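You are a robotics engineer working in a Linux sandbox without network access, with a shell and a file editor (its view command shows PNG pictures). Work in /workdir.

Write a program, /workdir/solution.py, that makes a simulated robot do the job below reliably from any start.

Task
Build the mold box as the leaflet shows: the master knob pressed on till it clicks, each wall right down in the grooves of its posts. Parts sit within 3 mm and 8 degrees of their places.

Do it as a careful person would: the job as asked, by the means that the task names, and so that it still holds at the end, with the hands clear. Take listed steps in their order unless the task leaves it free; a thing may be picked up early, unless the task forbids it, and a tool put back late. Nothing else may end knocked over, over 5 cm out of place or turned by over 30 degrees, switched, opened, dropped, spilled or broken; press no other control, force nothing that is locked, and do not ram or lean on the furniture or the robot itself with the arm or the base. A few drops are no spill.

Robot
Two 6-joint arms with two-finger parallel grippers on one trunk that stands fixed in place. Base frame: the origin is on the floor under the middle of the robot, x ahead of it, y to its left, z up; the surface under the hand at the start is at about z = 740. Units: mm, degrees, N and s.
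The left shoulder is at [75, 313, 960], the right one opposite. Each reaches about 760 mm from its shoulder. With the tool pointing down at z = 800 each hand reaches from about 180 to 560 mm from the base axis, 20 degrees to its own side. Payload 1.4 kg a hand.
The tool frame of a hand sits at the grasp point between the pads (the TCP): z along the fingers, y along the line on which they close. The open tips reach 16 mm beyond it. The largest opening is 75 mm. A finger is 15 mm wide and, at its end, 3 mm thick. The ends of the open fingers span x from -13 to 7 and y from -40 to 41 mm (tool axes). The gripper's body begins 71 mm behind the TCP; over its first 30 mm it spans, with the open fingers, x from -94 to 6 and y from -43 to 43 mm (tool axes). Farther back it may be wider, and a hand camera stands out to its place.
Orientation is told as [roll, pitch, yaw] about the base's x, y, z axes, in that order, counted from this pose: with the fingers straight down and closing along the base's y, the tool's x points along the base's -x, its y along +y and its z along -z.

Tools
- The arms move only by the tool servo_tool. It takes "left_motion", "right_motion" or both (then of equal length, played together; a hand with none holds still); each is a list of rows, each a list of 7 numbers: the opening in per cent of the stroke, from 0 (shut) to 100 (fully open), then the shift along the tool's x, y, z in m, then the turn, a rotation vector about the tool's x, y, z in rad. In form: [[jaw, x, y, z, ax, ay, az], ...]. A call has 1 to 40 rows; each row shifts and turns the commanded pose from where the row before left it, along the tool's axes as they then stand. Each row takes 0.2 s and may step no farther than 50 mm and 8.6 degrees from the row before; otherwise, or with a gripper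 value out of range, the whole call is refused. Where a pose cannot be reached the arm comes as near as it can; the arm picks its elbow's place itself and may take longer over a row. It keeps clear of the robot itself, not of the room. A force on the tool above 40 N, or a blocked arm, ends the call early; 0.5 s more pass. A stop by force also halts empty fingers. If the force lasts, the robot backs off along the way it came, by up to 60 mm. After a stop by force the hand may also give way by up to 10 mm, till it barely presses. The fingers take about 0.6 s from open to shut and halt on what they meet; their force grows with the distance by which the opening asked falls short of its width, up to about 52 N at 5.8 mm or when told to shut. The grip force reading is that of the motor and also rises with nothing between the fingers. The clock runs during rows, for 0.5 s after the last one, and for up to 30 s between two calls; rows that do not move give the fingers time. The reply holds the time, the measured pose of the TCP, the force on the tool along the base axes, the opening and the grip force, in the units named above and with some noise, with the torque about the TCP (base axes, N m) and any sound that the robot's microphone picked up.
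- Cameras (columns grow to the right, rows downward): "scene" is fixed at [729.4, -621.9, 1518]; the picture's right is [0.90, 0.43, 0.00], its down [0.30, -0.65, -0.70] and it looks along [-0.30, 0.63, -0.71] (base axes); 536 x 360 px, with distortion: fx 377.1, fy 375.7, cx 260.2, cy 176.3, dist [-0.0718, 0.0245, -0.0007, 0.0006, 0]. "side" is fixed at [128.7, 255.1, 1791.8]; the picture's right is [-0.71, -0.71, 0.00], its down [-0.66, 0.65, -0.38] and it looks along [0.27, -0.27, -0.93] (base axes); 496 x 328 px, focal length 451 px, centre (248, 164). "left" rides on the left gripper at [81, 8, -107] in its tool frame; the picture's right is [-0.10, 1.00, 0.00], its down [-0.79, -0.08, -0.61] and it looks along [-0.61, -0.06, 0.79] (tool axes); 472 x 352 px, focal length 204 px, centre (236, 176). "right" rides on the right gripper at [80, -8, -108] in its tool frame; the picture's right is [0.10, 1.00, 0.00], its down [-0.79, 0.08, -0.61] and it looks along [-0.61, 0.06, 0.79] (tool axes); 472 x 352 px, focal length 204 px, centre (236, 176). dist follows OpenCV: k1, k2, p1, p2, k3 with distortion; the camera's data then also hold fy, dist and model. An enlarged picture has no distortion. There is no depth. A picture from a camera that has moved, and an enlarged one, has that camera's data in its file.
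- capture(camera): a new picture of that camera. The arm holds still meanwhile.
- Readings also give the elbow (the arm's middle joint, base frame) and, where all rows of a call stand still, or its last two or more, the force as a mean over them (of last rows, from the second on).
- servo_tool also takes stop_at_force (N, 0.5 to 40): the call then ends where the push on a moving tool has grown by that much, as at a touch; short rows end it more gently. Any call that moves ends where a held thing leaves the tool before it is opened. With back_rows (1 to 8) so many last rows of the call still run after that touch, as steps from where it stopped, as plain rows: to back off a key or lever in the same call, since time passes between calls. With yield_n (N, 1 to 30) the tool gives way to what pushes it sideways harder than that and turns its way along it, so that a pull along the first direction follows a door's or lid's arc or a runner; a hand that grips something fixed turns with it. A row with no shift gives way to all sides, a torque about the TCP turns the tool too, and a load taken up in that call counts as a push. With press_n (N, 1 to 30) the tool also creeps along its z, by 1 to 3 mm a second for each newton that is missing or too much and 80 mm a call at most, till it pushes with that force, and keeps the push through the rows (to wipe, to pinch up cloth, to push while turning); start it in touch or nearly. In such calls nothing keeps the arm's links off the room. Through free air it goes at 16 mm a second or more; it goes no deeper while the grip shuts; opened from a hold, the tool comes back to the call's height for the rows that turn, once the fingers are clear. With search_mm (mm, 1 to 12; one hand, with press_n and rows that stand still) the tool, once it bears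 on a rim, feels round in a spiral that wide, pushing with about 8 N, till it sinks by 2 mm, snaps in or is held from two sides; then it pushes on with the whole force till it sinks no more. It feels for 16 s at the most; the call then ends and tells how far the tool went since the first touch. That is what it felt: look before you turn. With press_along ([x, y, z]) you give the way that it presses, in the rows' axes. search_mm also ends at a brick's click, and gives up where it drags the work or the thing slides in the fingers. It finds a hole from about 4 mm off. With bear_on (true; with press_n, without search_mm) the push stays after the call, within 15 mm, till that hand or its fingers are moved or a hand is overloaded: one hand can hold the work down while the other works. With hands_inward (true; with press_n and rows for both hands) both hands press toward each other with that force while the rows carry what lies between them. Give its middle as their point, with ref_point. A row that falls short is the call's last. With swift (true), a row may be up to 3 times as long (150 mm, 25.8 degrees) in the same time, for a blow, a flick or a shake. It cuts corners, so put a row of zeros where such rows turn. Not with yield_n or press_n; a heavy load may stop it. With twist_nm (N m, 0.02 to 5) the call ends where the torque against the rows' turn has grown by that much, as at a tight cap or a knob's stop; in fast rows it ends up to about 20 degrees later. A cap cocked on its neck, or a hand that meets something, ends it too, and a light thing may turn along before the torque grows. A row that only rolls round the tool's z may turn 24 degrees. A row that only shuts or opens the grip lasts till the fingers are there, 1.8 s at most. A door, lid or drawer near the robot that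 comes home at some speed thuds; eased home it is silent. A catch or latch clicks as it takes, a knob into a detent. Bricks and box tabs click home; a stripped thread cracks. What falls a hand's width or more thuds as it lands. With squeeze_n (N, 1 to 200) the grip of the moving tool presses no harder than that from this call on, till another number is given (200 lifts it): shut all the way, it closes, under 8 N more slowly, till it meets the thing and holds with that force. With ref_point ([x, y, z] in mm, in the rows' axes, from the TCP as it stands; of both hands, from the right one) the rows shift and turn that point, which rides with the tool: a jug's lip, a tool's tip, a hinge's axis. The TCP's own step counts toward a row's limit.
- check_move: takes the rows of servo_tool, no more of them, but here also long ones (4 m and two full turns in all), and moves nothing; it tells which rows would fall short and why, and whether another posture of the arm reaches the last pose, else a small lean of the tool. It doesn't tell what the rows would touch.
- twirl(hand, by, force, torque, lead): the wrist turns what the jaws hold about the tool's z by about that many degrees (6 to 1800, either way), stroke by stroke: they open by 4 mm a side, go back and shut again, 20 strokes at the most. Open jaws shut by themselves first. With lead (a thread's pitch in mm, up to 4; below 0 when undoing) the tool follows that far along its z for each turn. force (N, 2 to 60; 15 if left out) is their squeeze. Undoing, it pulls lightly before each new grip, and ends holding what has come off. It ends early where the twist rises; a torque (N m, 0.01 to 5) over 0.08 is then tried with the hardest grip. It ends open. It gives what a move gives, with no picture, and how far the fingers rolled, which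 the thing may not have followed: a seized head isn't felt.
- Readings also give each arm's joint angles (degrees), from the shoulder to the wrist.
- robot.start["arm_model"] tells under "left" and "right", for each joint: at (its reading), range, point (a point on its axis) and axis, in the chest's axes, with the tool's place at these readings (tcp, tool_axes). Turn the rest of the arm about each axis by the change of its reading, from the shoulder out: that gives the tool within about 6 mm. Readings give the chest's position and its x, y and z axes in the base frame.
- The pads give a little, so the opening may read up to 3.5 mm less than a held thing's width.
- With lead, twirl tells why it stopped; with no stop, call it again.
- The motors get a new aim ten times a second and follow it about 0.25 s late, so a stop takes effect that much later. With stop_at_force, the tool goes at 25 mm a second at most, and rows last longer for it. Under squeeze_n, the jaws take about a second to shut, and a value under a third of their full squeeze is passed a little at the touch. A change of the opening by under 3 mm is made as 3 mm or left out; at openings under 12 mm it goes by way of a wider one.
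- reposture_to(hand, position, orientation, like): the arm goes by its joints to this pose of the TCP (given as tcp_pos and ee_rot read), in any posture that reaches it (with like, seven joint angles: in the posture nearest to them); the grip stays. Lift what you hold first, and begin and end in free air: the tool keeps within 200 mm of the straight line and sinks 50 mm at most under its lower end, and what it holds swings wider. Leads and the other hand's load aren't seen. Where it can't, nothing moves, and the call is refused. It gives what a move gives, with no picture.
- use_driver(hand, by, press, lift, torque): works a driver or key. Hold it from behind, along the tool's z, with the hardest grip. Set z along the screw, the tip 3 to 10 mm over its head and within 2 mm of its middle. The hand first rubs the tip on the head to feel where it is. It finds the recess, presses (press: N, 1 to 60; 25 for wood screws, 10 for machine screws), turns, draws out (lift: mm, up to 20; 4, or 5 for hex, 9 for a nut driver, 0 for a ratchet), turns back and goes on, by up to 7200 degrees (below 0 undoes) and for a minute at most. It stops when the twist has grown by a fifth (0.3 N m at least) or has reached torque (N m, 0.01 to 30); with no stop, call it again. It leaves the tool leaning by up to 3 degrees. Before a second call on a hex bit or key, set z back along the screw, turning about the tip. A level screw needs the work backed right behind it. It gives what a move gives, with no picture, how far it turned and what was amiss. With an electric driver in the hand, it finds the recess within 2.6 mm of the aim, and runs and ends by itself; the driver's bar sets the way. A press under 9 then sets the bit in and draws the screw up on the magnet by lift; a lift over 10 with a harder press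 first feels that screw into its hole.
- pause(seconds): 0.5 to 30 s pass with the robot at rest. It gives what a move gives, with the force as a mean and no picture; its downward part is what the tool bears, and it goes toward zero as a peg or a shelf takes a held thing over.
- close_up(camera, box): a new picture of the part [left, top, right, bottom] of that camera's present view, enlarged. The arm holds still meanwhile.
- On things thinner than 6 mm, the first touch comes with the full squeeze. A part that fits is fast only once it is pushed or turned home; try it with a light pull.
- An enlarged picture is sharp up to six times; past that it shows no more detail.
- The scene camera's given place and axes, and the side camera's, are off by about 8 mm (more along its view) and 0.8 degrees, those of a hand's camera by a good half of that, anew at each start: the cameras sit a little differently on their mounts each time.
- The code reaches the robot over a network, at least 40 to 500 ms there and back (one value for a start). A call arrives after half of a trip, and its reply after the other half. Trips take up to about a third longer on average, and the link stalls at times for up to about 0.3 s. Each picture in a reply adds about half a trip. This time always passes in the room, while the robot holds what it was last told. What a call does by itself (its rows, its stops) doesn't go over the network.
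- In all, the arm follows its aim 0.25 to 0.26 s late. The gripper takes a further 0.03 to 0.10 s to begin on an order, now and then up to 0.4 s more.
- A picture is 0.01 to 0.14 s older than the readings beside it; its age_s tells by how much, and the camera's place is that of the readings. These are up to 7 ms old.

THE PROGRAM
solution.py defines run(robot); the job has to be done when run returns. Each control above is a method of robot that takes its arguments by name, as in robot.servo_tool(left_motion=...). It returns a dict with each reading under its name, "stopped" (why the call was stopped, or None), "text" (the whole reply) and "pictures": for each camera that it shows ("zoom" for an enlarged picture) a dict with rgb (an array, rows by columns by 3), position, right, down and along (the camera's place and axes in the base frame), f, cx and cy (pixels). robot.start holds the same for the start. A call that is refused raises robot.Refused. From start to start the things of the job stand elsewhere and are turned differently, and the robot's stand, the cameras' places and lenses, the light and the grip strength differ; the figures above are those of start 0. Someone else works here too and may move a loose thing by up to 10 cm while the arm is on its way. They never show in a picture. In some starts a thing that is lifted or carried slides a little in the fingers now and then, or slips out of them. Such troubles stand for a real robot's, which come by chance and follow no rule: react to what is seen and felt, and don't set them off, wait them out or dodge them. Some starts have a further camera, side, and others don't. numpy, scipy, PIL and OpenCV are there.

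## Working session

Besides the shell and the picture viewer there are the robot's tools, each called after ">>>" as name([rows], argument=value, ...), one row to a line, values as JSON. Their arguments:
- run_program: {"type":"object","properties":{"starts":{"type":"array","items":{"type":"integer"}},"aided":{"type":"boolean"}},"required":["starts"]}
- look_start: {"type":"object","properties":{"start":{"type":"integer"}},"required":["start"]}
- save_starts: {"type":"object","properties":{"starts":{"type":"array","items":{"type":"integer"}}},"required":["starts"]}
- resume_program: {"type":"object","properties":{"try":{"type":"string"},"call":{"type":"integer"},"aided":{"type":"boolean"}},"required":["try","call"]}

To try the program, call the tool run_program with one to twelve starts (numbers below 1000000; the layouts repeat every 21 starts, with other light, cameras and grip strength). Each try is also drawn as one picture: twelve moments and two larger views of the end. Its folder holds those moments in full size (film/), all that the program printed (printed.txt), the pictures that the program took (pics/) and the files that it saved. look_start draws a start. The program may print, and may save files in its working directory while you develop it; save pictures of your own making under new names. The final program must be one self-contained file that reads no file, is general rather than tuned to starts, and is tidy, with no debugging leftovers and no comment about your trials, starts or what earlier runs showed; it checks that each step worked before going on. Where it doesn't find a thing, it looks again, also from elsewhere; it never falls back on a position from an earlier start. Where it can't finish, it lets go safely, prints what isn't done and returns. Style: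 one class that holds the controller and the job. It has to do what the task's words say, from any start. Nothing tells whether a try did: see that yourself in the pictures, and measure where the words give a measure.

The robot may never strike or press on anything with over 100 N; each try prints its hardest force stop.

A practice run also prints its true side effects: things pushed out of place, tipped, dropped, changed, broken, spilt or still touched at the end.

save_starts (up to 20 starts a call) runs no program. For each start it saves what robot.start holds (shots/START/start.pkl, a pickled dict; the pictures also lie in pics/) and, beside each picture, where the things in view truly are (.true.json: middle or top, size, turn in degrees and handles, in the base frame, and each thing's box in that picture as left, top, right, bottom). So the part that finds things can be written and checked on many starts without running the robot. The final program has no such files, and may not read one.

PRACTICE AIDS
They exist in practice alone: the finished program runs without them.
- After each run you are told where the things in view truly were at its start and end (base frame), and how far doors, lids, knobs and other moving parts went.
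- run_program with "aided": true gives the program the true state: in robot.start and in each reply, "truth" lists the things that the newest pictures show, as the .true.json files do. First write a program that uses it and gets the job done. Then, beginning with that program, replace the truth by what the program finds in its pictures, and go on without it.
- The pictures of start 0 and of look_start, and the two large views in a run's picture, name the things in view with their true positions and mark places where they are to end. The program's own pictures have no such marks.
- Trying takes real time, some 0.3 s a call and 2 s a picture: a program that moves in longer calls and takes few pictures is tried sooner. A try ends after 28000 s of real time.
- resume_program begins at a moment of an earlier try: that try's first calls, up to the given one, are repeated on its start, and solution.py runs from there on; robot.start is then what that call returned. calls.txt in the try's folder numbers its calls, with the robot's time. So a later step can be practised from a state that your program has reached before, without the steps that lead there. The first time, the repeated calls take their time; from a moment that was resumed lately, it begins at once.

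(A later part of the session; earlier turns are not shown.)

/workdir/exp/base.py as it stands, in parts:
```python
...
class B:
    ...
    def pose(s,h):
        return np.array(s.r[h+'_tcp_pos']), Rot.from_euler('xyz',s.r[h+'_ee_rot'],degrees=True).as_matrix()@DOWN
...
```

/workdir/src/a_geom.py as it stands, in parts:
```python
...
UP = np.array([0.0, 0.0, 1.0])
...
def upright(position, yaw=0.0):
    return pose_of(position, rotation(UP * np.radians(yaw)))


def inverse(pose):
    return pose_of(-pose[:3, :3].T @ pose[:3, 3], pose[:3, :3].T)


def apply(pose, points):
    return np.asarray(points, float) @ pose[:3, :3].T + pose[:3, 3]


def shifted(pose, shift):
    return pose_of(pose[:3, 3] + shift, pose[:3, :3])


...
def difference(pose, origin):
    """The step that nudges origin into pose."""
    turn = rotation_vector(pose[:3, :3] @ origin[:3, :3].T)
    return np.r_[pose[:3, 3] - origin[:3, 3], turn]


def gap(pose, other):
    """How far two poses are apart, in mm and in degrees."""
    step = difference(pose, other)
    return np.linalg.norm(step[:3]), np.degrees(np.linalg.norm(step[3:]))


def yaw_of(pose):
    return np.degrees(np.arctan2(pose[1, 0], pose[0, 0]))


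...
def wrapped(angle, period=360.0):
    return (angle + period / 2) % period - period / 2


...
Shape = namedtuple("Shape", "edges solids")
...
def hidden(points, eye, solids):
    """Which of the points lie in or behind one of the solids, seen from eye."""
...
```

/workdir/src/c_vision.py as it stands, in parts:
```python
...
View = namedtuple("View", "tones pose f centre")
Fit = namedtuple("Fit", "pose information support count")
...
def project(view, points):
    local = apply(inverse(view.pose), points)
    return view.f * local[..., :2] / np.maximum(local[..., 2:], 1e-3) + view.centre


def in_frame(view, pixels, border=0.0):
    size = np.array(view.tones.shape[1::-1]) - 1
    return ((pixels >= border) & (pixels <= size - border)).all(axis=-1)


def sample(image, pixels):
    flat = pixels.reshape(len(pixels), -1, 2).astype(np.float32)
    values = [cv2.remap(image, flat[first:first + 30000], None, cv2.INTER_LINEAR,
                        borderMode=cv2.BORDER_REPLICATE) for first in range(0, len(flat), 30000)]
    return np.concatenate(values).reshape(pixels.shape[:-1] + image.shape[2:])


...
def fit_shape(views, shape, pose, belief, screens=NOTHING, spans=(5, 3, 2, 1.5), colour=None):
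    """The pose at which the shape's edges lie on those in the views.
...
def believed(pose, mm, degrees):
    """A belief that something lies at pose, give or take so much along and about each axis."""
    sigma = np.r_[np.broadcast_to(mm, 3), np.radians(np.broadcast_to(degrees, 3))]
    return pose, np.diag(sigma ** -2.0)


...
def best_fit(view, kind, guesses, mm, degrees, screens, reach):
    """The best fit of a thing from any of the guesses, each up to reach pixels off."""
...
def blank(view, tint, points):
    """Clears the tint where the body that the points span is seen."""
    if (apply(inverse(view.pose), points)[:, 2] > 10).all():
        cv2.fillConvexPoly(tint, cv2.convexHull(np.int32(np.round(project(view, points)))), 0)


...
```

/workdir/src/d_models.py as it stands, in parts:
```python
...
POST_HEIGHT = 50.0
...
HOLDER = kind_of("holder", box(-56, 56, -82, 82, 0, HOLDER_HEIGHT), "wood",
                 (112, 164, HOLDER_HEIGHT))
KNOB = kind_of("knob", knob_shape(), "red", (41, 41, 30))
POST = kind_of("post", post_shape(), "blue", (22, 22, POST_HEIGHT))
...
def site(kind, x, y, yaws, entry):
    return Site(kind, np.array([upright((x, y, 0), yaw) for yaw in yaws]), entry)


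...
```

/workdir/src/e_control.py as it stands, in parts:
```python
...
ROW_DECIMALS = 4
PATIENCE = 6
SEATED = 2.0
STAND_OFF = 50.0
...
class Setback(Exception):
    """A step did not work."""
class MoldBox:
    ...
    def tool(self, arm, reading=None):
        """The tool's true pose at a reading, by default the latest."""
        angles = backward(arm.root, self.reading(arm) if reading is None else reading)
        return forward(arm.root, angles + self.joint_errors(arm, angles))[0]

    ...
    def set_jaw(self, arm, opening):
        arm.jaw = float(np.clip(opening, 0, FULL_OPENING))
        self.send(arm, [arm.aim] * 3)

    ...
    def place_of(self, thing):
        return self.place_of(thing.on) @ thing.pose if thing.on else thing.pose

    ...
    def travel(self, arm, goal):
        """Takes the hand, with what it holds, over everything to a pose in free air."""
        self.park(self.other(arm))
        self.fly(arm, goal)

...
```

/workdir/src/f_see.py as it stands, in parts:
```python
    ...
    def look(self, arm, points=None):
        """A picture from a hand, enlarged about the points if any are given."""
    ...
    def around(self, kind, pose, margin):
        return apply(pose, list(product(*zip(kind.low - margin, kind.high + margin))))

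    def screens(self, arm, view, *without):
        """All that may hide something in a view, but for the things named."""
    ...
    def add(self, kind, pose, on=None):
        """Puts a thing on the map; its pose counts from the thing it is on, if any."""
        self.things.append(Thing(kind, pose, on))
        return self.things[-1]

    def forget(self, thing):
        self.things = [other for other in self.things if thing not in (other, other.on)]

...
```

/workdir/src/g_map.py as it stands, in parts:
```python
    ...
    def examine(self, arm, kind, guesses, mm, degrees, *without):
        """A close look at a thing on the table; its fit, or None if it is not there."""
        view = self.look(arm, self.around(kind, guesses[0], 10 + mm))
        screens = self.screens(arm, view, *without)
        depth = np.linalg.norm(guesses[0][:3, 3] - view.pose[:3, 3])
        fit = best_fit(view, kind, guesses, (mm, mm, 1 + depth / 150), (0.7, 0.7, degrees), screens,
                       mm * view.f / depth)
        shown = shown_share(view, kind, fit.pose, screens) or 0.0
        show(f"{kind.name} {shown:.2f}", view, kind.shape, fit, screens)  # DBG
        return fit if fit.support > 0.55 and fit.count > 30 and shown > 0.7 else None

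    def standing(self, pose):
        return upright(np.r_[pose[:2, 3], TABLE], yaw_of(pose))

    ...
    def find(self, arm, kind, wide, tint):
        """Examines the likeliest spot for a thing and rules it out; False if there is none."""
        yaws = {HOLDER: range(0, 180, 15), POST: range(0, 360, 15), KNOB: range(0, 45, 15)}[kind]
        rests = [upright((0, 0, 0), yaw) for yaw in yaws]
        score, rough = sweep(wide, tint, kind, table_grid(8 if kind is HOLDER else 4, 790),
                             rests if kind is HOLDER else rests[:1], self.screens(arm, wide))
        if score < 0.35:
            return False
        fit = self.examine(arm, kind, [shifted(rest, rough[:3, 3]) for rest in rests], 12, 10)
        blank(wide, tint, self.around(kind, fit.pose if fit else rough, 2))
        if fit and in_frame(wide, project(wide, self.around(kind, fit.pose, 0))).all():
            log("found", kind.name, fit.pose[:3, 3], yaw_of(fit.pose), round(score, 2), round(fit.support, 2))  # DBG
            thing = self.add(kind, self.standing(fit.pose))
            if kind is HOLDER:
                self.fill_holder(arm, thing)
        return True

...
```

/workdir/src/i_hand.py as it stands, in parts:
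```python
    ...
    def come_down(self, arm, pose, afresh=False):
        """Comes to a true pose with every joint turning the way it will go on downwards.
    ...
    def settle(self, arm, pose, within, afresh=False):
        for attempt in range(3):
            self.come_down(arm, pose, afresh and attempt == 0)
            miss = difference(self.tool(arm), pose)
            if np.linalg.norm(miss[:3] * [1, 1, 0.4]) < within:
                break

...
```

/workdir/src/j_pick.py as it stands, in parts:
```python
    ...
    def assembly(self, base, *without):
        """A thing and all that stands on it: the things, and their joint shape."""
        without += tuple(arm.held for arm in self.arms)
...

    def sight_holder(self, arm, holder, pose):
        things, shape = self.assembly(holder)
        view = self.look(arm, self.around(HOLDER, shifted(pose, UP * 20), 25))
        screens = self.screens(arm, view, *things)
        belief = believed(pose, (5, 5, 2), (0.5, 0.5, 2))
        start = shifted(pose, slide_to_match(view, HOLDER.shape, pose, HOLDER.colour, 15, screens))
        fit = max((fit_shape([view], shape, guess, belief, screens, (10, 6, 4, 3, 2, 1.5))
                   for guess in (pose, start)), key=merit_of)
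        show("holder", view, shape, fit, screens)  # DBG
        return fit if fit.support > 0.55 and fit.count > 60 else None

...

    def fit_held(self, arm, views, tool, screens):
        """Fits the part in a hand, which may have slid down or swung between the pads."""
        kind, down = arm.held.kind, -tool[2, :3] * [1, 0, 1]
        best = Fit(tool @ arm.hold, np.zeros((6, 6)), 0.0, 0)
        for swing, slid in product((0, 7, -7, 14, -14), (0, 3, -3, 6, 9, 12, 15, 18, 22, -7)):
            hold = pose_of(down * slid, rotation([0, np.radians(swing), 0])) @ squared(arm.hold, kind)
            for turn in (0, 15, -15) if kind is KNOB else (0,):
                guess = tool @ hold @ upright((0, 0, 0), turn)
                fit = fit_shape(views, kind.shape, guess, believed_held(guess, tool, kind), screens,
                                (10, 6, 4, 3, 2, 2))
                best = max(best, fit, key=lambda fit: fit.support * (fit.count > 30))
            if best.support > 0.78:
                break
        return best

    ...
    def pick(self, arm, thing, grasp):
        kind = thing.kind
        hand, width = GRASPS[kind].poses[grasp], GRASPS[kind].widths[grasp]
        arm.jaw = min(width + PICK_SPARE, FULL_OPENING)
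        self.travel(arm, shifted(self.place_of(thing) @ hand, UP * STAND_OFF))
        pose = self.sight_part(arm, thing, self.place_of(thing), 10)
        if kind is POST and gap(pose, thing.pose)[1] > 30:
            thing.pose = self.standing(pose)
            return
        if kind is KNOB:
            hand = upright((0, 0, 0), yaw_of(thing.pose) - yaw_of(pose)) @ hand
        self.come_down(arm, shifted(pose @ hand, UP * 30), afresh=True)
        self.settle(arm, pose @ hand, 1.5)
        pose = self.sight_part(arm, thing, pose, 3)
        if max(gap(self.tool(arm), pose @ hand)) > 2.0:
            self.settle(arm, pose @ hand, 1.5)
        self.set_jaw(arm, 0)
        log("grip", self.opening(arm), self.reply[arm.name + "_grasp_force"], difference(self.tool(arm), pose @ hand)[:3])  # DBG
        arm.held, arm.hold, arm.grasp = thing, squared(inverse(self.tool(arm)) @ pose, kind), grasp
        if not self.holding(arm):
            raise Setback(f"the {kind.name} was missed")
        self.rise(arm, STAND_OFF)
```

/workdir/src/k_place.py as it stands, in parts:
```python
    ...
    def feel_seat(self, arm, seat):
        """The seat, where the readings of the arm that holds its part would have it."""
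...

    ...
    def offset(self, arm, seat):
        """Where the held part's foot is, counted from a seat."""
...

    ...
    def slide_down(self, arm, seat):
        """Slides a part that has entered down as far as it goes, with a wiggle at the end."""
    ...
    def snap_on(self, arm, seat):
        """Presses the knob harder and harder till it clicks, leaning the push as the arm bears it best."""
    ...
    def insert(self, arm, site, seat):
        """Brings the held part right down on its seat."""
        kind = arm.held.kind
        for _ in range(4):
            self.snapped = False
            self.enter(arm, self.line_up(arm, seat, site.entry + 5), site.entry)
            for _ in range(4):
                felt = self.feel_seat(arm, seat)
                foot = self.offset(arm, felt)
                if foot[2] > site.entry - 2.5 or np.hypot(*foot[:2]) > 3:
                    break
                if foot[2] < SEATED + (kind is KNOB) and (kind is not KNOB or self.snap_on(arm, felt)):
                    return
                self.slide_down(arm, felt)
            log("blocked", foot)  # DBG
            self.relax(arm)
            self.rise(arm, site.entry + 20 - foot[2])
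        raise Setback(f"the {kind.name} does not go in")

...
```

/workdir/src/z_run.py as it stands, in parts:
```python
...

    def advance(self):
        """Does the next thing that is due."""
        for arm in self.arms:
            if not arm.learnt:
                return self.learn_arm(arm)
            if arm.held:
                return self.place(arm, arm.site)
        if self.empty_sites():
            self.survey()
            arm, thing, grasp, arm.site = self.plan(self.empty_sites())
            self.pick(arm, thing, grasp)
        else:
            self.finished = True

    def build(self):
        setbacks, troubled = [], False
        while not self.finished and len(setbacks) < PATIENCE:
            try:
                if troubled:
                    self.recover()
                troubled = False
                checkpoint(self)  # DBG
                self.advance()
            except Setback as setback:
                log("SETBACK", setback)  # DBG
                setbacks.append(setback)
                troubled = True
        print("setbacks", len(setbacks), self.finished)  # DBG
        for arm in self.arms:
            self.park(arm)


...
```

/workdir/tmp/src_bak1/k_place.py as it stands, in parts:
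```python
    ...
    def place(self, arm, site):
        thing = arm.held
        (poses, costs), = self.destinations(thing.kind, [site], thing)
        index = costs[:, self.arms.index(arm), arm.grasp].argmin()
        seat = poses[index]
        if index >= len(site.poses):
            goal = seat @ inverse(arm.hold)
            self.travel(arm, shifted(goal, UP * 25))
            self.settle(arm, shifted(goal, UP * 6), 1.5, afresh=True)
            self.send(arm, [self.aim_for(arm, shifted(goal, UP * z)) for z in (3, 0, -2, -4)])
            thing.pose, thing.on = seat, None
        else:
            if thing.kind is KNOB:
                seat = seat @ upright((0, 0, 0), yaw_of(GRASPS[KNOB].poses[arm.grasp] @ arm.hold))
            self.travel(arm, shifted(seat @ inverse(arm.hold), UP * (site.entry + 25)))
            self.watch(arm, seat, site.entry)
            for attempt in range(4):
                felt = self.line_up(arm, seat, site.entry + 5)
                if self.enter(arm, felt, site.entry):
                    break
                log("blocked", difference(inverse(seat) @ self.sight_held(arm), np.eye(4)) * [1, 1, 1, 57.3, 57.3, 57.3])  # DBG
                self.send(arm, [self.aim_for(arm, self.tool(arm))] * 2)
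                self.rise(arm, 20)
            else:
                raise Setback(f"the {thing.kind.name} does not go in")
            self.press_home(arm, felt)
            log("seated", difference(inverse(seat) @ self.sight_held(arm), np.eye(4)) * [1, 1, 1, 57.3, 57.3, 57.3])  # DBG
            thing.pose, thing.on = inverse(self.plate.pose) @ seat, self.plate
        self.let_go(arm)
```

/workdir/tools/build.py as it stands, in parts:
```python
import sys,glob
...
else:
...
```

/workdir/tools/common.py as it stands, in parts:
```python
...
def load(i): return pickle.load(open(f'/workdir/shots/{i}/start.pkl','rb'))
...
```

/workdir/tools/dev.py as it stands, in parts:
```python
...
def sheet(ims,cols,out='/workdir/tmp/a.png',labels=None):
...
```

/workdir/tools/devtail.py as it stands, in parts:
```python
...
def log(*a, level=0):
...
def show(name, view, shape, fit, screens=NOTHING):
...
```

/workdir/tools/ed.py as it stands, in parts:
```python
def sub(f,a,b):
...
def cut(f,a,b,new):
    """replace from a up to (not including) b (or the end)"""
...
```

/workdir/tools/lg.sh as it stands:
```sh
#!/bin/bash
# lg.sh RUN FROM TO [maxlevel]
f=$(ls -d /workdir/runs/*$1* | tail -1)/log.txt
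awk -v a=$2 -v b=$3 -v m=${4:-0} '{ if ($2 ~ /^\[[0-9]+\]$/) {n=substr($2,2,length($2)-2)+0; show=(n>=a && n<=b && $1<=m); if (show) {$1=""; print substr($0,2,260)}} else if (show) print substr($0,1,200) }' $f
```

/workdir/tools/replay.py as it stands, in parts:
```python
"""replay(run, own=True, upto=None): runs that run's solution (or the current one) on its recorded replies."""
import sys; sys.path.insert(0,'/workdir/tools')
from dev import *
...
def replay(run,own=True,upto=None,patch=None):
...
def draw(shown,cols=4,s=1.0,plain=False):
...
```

View /workdir/tmp/a.png

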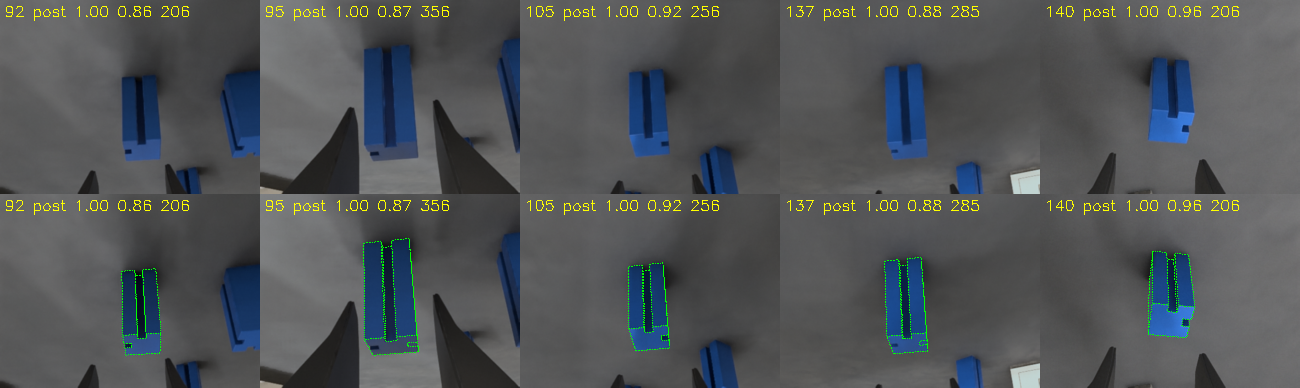

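```bash
cd /workdir && cat >> src/c_vision.py <<'E'

def by_notches(view, pose, screens):
    """A post's pose, turned so that its grooves lie where its top is notched; and how sure that is."""
    marks = np.array([[(x, y + dy, POST_HEIGHT) for x in (8, 9, 10) for dy in (-0.8, 0, 0.8)]
                      for y in (0, -6, 6)])
    turns = [pose @ upright((0, 0, 0), turn) for turn in (0, 90, 180, 270)]
    contrasts = []
    for turned in turns:
        points = apply(turned, marks)
        pixels = project(view, points)
        notch, *flanks = sample(view.tones, pixels).mean(axis=1)
        contrast = min(np.linalg.norm(notch - flank) / np.linalg.norm(flank) for flank in flanks)
        seen = in_frame(view, pixels).all() and not hidden(points[:, 4], view.pose[:3, 3],
                                                           screens.solids).any()
        contrasts.append(min(contrast, 0.3) if seen else 0.15)
    pairs = contrasts + np.roll(contrasts, -1)
    log("notches", np.array(contrasts), level=1)  # DBG
    return turns[pairs.argmax()], np.diff(np.sort(pairs))[-1]

E
python3 - <<'E'
s=open('/workdir/src/c_vision.py').read()
s=s.replace("TABLE)]\n\n\ndef by_notches","TABLE)]\n\n\ndef by_notches").replace("\n\n\n\ndef by_notches","\n\n\ndef by_notches")
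open('/workdir/src/c_vision.py','w').write(s)
E
cat > tmp/v.py <<'E'
import sys; sys.path.insert(0,'/workdir/tools')
from replay import *
import dev
C=[]
dev.log=lambda *a,**k: C.append(a[1])
run=sys.argv[1]
g=replay(run,upto=330)
out=[(i,n,(v.tones.astype(np.float16),)+tuple(v)[1:],tuple(sh),tuple(ft),tuple(scr)) for i,n,v,sh,ft,scr in g['_SHOWN'] if n.startswith('post') or n=='left' and len(sh.solids)==4]
pickle.dump(out,open(f'/workdir/tmp/posts_{run}.pkl','wb'))
E
(python3 tmp/v.py 026_start0; python3 tmp/v.py 026_start1) & (python3 tmp/v.py 026_start2; python3 tmp/v.py 026_start3); wait
cat > tmp/w.py <<'E'
import sys; sys.path.insert(0,'/workdir/tools')
from replay import *
import dev
C=[]
dev.log=lambda *a,**k: C.append(a[1])
for f in sorted(glob.glob('/workdir/tmp/posts_*.pkl')):
    res=[]
    for i,n,v,sh,ft,scr in pickle.load(open(f,'rb')):
        v=View(v[0].astype(np.float32),*v[1:]); ft=Fit(*ft)
        if ft.support<0.55: continue
        p,m=by_notches(v,ft.pose,Shape(*scr)); t=round(wrapped(yaw_of(p)-yaw_of(ft.pose)))
        res.append(m)
        if m<0.2 or (t and i<145): print(f[-10:-4],i,n,round(ft.support,2),t,round(m,2),C[-1])
    print(f,len(res),np.percentile(res,[10,50]))
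E
python3 tmp/w.py
```

```text
replay ended at call 330 of 376
replay ended at call 330 of 361
replay ended at call 330 of 408
replay ended at call 330 of 941
start0 20 post 1.00 0.57 -90 0.0 [0.01 0.01 0.   0.17]
start0 162 post 1.00 0.95 0 0.17 [0.3  0.3  0.13 0.02]
start0 192 post 1.00 0.96 0 0.2 [0.3  0.26 0.01 0.06]
/workdir/tmp/posts_026_start0.pkl 21 [0.2  0.28]
start1 95 post 1.00 0.87 90 0.29 [0.01 0.3  0.3  0.01]
start1 109 post 1.00 0.87 0 0.17 [0.3  0.18 0.05 0.01]
start1 137 post 1.00 0.88 90 0.29 [0.01 0.3  0.3  0.  ]
start1 143 post 1.00 0.83 90 0.29 [0.01 0.3  0.3  0.01]
/workdir/tmp/posts_026_start1.pkl 76 [0.27 0.28]
start2 88 post 1.00 0.93 0 0.18 [0.3  0.3  0.02 0.12]
start2 122 post 1.00 0.86 0 0.16 [0.3  0.25 0.14 0.06]
start2 153 post 1.00 0.97 0 0.12 [0.23 0.3  0.11 0.01]
/workdir/tmp/posts_026_start2.pkl 21 [0.18 0.28]
start3 21 post 1.00 0.95 -90 0.3 [0.3 0.  0.  0.3]
start3 28 post 1.00 0.96 -90 0.3 [0.3 0.  0.  0.3]
start3 86 post 1.00 0.88 -90 0.24 [0.3  0.06 0.   0.3 ]
start3 189 post 0.82 0.82 0 0.0 [0.15 0.15 0.15 0.15]
start3 198 post 1.00 0.93 -90 0.01 [0.3  0.04 0.29 0.05]
/workdir/tmp/posts_026_start3.pkl 29 [0.22 0.27]
```

```bash
cd /workdir && tools/lg.sh 026_start3 176 204 | cut -c1-140; tools/lg.sh 026_start3 318 332 | cut -c1-140; tools/lg.sh 026_start2 338 360 | cut -c1-150; cat > tmp/v.py <<'E'
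import sys; sys.path.insert(0,'/workdir/tools')
from replay import *
run=sys.argv[1]; want=[int(x) for x in sys.argv[2].split(',')]
g=replay(run,upto=max(want)+1)
sh=[x for x in g['_SHOWN'] if x[0] in want and (len(sys.argv)<6 or any(k in x[1] for k in sys.argv[5].split(',')))]
draw(sh[:16],int(sys.argv[3]),float(sys.argv[4]))
E
cp tmp/v.py tools/v.py; python3 tools/v.py 026_start3 184,189,198,322 4 0.7
```

```text
[176] both [-0.11 -0.05 0.03 0.08 -0.08 -0.17] [-0.05 0.03 0.12] 0.87 194 2
[176] over [-0.12 -0.04 1.23 0.04 -0.25 0.3 ]
[181] stands post [-0.09 -0.27 0.8 -0. -0.24 0.01] 0.95 283 2
[181] checkpoint 181
[181] plan post 7.26 right 195
[184] SETBACK the post is not where it was
[185] checkpoint 185
[189] found post [ 696.36 -235.34 742.79] -138.39 0.65 0.82
[189] plan post 4.14 right 139
[192] part post [ 9.59 1.01 -0.92 0.21 -0.08 -168.43] 0.97
[192] checkpoint 192
[192] plan post 9.5 right 177
[194] part post [-1.36 -3.88 -1.1 -0.94 -0.25 -0.15] 0.9
[198] part post [-1.23 0.5 0.09 0.13 0.72 88.37] 0.93
[200] grip 21.6 52.5 [-0.16 0.88 0.69]
[201] checkpoint 201
[319] stands long wall [-0.2 0.23 0.54 0.12 0.18 0.08] 0.72 252 2
[319] checkpoint 319
[319] plan short wall 0.08 left 9
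[322] SETBACK the short wall is not where it was
[323] checkpoint 323
[331] found holder [431.25 155.29 738.08] 90.27 0.83 0.97
[332] holder ways [(-74, [0.29, 0.07, 0.5, 0.08]), (-50, [0.06, 0.88, 0.07, 0.62])]
[332] plan short wall 0.08 left 9
[339] both [-0.4 -0.1 -0.42 0.12 -0.29 -0.08] [ 0.27 -0.2 0.08] 0.92 196 2
[339] over [ 0.2 0.52 46.04 -0.18 -0.22 0.01]
[340] bear [ 0. 0. 34.04] [0 0 0] [ 0.49 0.48 35.26] [-4.5, 2.8, -0.7]
[341] bear [ 0. 0. 23.26] [0 0 0] [ 0.59 0.03 26.68] [0.8, -0.4, 1.2]
[342] bear [ 0. 0. 14.68] [0 0 0] [ 0.45 0.22 20.11] [0.3, 0.7, 0.7]
[343] bear [0. 0. 8.11] [0 0 0] [ 0.37 -0.29 11.83] [-0.8, -0.2, 0.1]
[344] bear [-0. -0. -0.17] [0 0 0] [ 0.18 -0.85 4.56] [2.3, -2.9, 2.0]
[345] bear [-0. -0. -1.] [0 0 0] [0.9 0.15 3.17] [0.9, 0.3, 1.3]
[346] bear [0. 0. 3.17] [ 0. -0. -0.] [0.42 0.15 1.18] [0.8, -1.7, -0.5]
[348] both [3.68 0.43 3.13 0.48 1.39 0.08] [0.7 0.29 0.16] 0.77 43 2
[348] over [-3.83 1.81 -1.77 -0.51 3.33 -0.27]
[348] blocked [-3.83 1.81 -1.77]
[352] both [-3.64 -0.41 -2.65 -0.55 -1.38 -0.07] [ 0.29 -0.27 0.09] 0.8 210 2
[352] over [-0.65 1.54 69.75 -0.08 0.21 0.18]
[356] both [ 0.09 0.05 0.16 0.02 -0.16 -0.04] [ 0.34 -0.25 0.05] 0.86 207 2
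[356] over [-1.41 0.51 53.08 0.07 0.06 -0.2 ]
[358] bear [ 0. 0. 46.] [0 0 0] [ 0.51 0.79 48.89] [0.8, -0.9, 1.0]
[359] bear [ 0. 0. 49.] [-0. -0. -2.5] [-1.88 1.67 40.86] [-0.9, 0.0, -0.1]
replay ended at call 323 of 408
```

View /workdir/tmp/a.png

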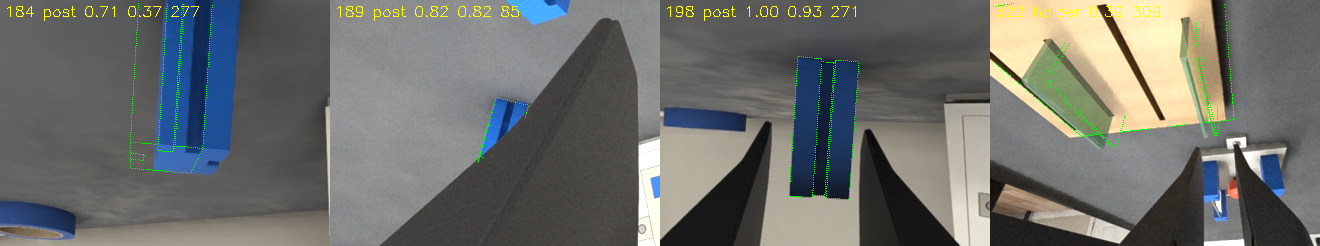

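```bash
cd /workdir && ls shots | tr '\n' ' '; ls shots/3 shots/3/pics; python3 - <<'E'
import sys; sys.path.insert(0,'/workdir/tools')
from dev import *
ims=[];L=[]
for s in (1,3,5,8,13,14,18,19,20):
    f=glob.glob(f'/workdir/shots/{s}/pics/*scene.png')[0]
    im=cv2.imread(f)[...,::-1]; ims.append(im[20:330,40:520]); L.append(s)
sheet(ims,3,labels=L)
E
```

```text
0 1 10 11 12 13 14 15 16 17 18 19 2 20 21 22 23 24 25 26 27 28 29 3 30 31 32 33 34 35 36 37 38 39 4 5 6 7 8 9 shots/3:
pics
start.pkl

shots/3/pics:
000_left.json
000_left.png
000_left.true.json
000_right.json
000_right.png
000_right.true.json
000_scene.json
000_scene.png
000_scene.true.json
000_side.json
000_side.png
000_side.true.json
```

View /workdir/tmp/a.png

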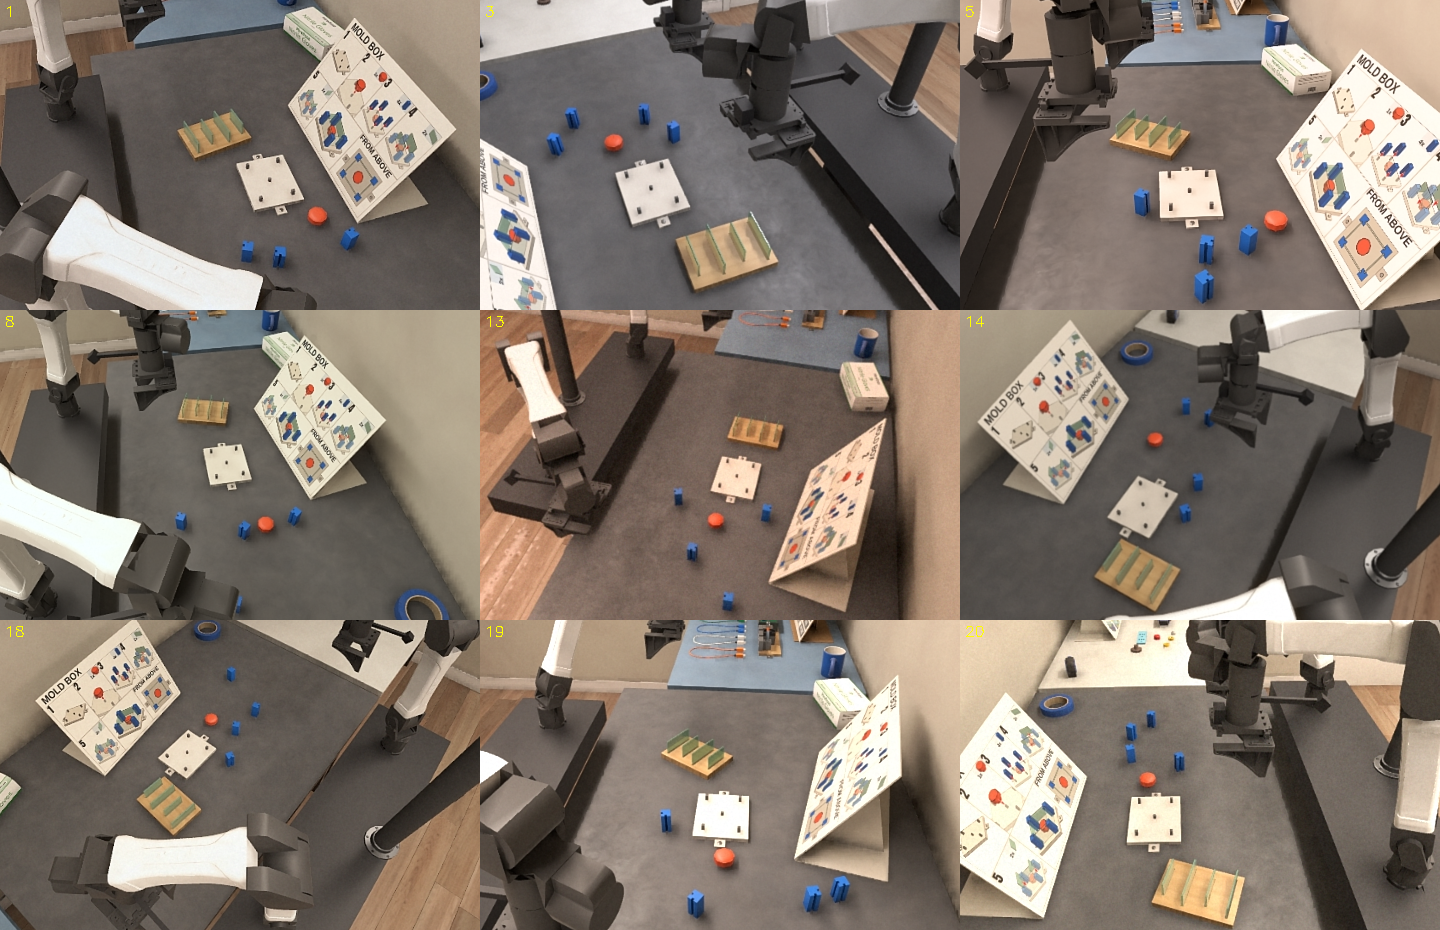

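```bash
cd /workdir && python3 - <<'E'
import sys; sys.path.insert(0,'/workdir/tools')
from ed import *
cut('c_vision.py','def by_notches(',None,'''def by_notches(view, pose, screens):
    """A post's pose, turned so that its grooves lie where its top is notched; None if unsure."""
    marks = np.array([[(x, y + dy, POST_HEIGHT) for x in (8, 9, 10) for dy in (-0.8, 0, 0.8)]
                      for y in (0, -6, 6)])
    turns = [pose @ upright((0, 0, 0), turn) for turn in (0, 90, 180, 270)]
    eye, contrasts = view.pose[:3, 3], []
    if apply(inverse(pose), eye)[2] < POST_HEIGHT + 0.15 * gap(view.pose, pose)[0]:
        return None
    for turned in turns:
        points = apply(turned, marks)
        pixels = project(view, points)
        notch, *flanks = sample(view.tones, pixels).mean(axis=1)
        contrast = min(np.linalg.norm(notch - flank) / np.linalg.norm(flank) for flank in flanks)
        seen = in_frame(view, pixels).all() and not hidden(points[:, 4], eye, screens.solids).any()
        contrasts.append(min(contrast, 0.3) if seen else 0.15)
    pairs = contrasts + np.roll(contrasts, -1)
    log("notches", np.array(contrasts), level=1)  # DBG
    return turns[pairs.argmax()] if np.diff(np.sort(pairs))[-1] > 0.1 else None

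''')
sub('g_map.py','''        """A close look at a thing on the table; its fit, or None if it is not there."""''',
'''        """A close look at a thing on the table: its pose and whether its turn is sure, or None."""''')
sub('g_map.py','''        return fit if fit.support > 0.55 and fit.count > 30 and shown > 0.7 else None
''','''        if fit.support < 0.6 or fit.count < 30 or shown < 0.7:
            return None
        pose = by_notches(view, fit.pose, screens) if kind is POST else fit.pose
        return (fit.pose, False) if pose is None else (pose, True)
''')
cut('g_map.py','''        fit = self.examine(arm, kind, [shifted(rest''','''            if kind is HOLDER:
                self.fill''','''        pose, sure = self.examine(arm, kind, [shifted(rest, rough[:3, 3]) for rest in rests],
                                  12, 10) or (rough, False)
        blank(wide, tint, self.around(kind, pose, 2))
        if sure and in_frame(wide, project(wide, self.around(kind, pose, 0))).all():
            log("found", kind.name, pose[:3, 3], yaw_of(pose), round(score, 2))  # DBG
            thing = self.add(kind, self.standing(pose))
''')
cut('j_pick.py','    def sight_holder(','    def fit_held(','''    def sight_holder(self, arm, holder, pose, mm):
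        things, shape = self.assembly(holder)
        view = self.look(arm, self.around(HOLDER, shifted(pose, UP * 20), 15 + mm))
        screens = self.screens(arm, view, *things)
        reach = 1.5 * mm * view.f / gap(view.pose, pose)[0]
        rough = best_fit(view, HOLDER, [pose], (mm, mm, 2), (0.5, 0.5, mm / 2), screens, reach).pose
        fit = max((fit_shape([view], shape, guess, believed(guess, (5, 5, 2), (0.5, 0.5, 2)), screens,
                             (10, 6, 4, 3, 2, 1.5)) for guess in (pose, rough)), key=merit_of)
        show("holder", view, shape, fit, screens)  # DBG
        return fit.pose if fit.support > 0.55 and fit.count > 60 else None

    def sight_part(self, arm, thing, pose, reaches):
        """Where a loose part is, as the hand that is about to take it sees it.

        It is sought within each of the reaches in turn. The map is put right.
        """
        kind, base = thing.kind, thing.on or thing
        for mm in reaches:
            if thing.on:
                seen = self.sight_holder(arm, base, pose @ inverse(thing.pose), mm)
            else:
                turns = {POST: (0, 90, 180, 270), KNOB: (0, 15, -15)}[kind]
                seen, sure = self.examine(arm, kind, [pose @ upright((0, 0, 0), turn) for turn in turns],
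                                          mm, 8, thing) or (None, True)
                if not sure or seen is not None and kind is KNOB:
                    period = 45 if kind is KNOB else 90
                    seen = upright(seen[:3, 3], yaw_of(pose) + wrapped(yaw_of(seen) - yaw_of(pose), period))
            if seen is not None:
                base.pose, seen = self.standing(seen), upright(seen[:3, 3], yaw_of(seen))
                log("part", kind.name, mm, difference(seen @ thing.pose if thing.on else seen, pose) * [1, 1, 1, 57.3, 57.3, 57.3])  # DBG
                return seen @ thing.pose if thing.on else seen
        self.forget(base)
        raise Setback(f"the {kind.name} is not where it was")

''')
cut('j_pick.py','''        self.travel(arm, shifted(self.place_of(thing) @ hand''','''        self.set_jaw(arm, 0)''','''        expected = self.place_of(thing)
        self.travel(arm, shifted(expected @ hand, UP * STAND_OFF))
        pose = self.sight_part(arm, thing, expected, (10, 30))
        if kind is KNOB:
            hand = upright((0, 0, 0), yaw_of(expected) - yaw_of(pose)) @ hand
        if max(gap(pose @ hand, expected @ hand) / np.array([20, 12])) > 1:
            raise Setback(f"the {kind.name} has been moved")
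        self.come_down(arm, shifted(pose @ hand, UP * 30), afresh=True)
        self.settle(arm, pose @ hand, 1.5)
        expected, pose = pose, self.sight_part(arm, thing, pose, (3, 10))
        if max(gap(pose, expected) / np.array([8, 12])) > 1:
            raise Setback(f"the {kind.name} has been moved")
        if max(gap(self.tool(arm), pose @ hand)) > 2.0:
            self.settle(arm, pose @ hand, 1.5)
''')
cut('k_place.py','''            for _ in range(4):
                felt = self.feel_seat''','''            log("blocked"''','''            for attempt in range(4):
                felt = self.feel_seat(arm, seat)
                foot = self.offset(arm, felt)
                if attempt == 0 and (foot[2] > site.entry - 2.5 or np.hypot(*foot[:2]) > 3.5):
                    break
                if kind is KNOB and foot[2] < 3.5:
                    if self.snap_on(arm, felt):
                        return
                    break
                if 0 < attempt and foot[2] < SEATED * attempt:
                    return
                self.slide_down(arm, felt)
''')
sub('z_run.py','''        setbacks, troubled = [], False
        while not self.finished and len(setbacks) < PATIENCE:
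''','''        setbacks, troubled = [], False
        while not self.finished and setbacks.count(self.progress()) < PATIENCE:
''')
sub('z_run.py','setbacks.append(setback)','setbacks.append(self.progress())')
sub('z_run.py','''    def advance(self):''','''    def progress(self):
        return sum(thing.on is self.plate for thing in self.things) if self.plate else 0

    def advance(self):''')
sub('z_run.py','print("setbacks", len(setbacks), self.finished)','print("setbacks", setbacks, self.finished)')
sub('e_control.py','PATIENCE = 6','PATIENCE = 4')
E
python3 tools/build.py && python3 - <<'E'
import sys; sys.path.insert(0,'/workdir/tools')
from replay import *
g=replay('026_start0',own=False,upto=130)
print('\n'.join(l[:150] for l in g['_LOG'] if l[0]=='0')[-1800:])
E
```

```text
1767 lines
replay ended at call 130 of 361
5  0.97 -0.9 ] [-10.0, -8.4, 12.9]
0 [86] bear [0 0 0] [  5.98   0.87 -14.98] [ 0.    0.85 -1.4 ] [-5.4, -4.6, 15.2]
0 [87] bear [0 0 0] [  7.18   1.04 -17.98] [-0.4   0.73 -2.6 ] [-9.3, -8.2, 16.6]
0 [88] bear [0 0 0] [  8.38   1.22 -20.97] [-0.53  0.57 -3.29] [-9.9, -7.1, 19.8]
0 [89] bear [0 0 0] [  9.57   1.39 -23.97] [-0.38  0.57 -3.8 ] [-8.7, -6.7, 23.5]
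0 [90] remark ['heard: snap']
0 [90] bear [0 0 0] [ 10.77   1.57 -26.97] [-0.84  0.77 -4.88] [-4.6, -4.2, 26.5]
0 [91] bear [0 0 0] [ 0.  0. -0.] [0.69 0.57 0.88] [10.5, 6.9, 1.8]
0 [96] stands knob [ 0.36 -0.16  0.44 -0.37 -1.28  0.18] 0.78 258 2
0 [96] checkpoint 96
0 [96] plan post 0.2 left 118
0 [99] part post 10 [-0.81 -6.45  1.58  0.    0.   -0.28]
0 [102] part post 3 [0.87 1.73 0.94 0.   0.   0.29]
0 [104] grip 21.2 52.1 [-0.38 -0.45 -1.2 ]
0 [105] checkpoint 105
0 [106] watch 9 0.84
0 [109] both [ 0.17 -0.05 -1.31 -0.13 -0.32  0.13] [-0.05 -0.13  0.13] 0.91 276 2
0 [109] over [ 1.99  4.31 44.46 -0.1   0.3  -0.7 ]
0 [113] both [ 0.06  0.05  0.01 -0.1   0.17 -0.04] [ 0.   -0.23  0.08] 0.92 279 2
0 [113] over [ 0.68 -0.46 21.29 -0.1  -0.21  0.02]
0 [115] bear [ 0.   0.  12.5] [0 0 0] [ 0.19 -0.44 12.86] [0.1, 0.0, 1.4]
0 [117] both [-0.07  0.01  0.1   0.08 -0.02  0.19] [ 0.01 -0.15  0.28] 0.93 276 2
0 [117] over [ 0.2  -0.07 12.62 -0.03  0.12 -0.04]
0 [118] bear [0.   0.   0.62] [0 0 0] [ 0.06 -0.37  1.14] [-1.7, 0.3, 0.9]
0 [119] bear [0.   0.   1.14] [ 0. -0. -0.] [0.09 0.43 1.06] [-3.4, 1.1, 0.4]
0 [121] both [ 0.    0.05  0.22 -0.25 -0.57 -0.64] [ 0.06 -0.41 -0.37] 0.92 275 2
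0 [121] over [ 0.   -0.3   0.88  0.32  0.43  0.9 ]
0 [126] stands post [ 0.02  0.18  0.63  0.3  -0.13  0.07] 0.94 379 2
0 [126] checkpoint 126
0 [126] plan post 0.4 right 172
0 [129] part post 10 [-4.08 -7.71 -0.79  0.    0.   -1.12]
```

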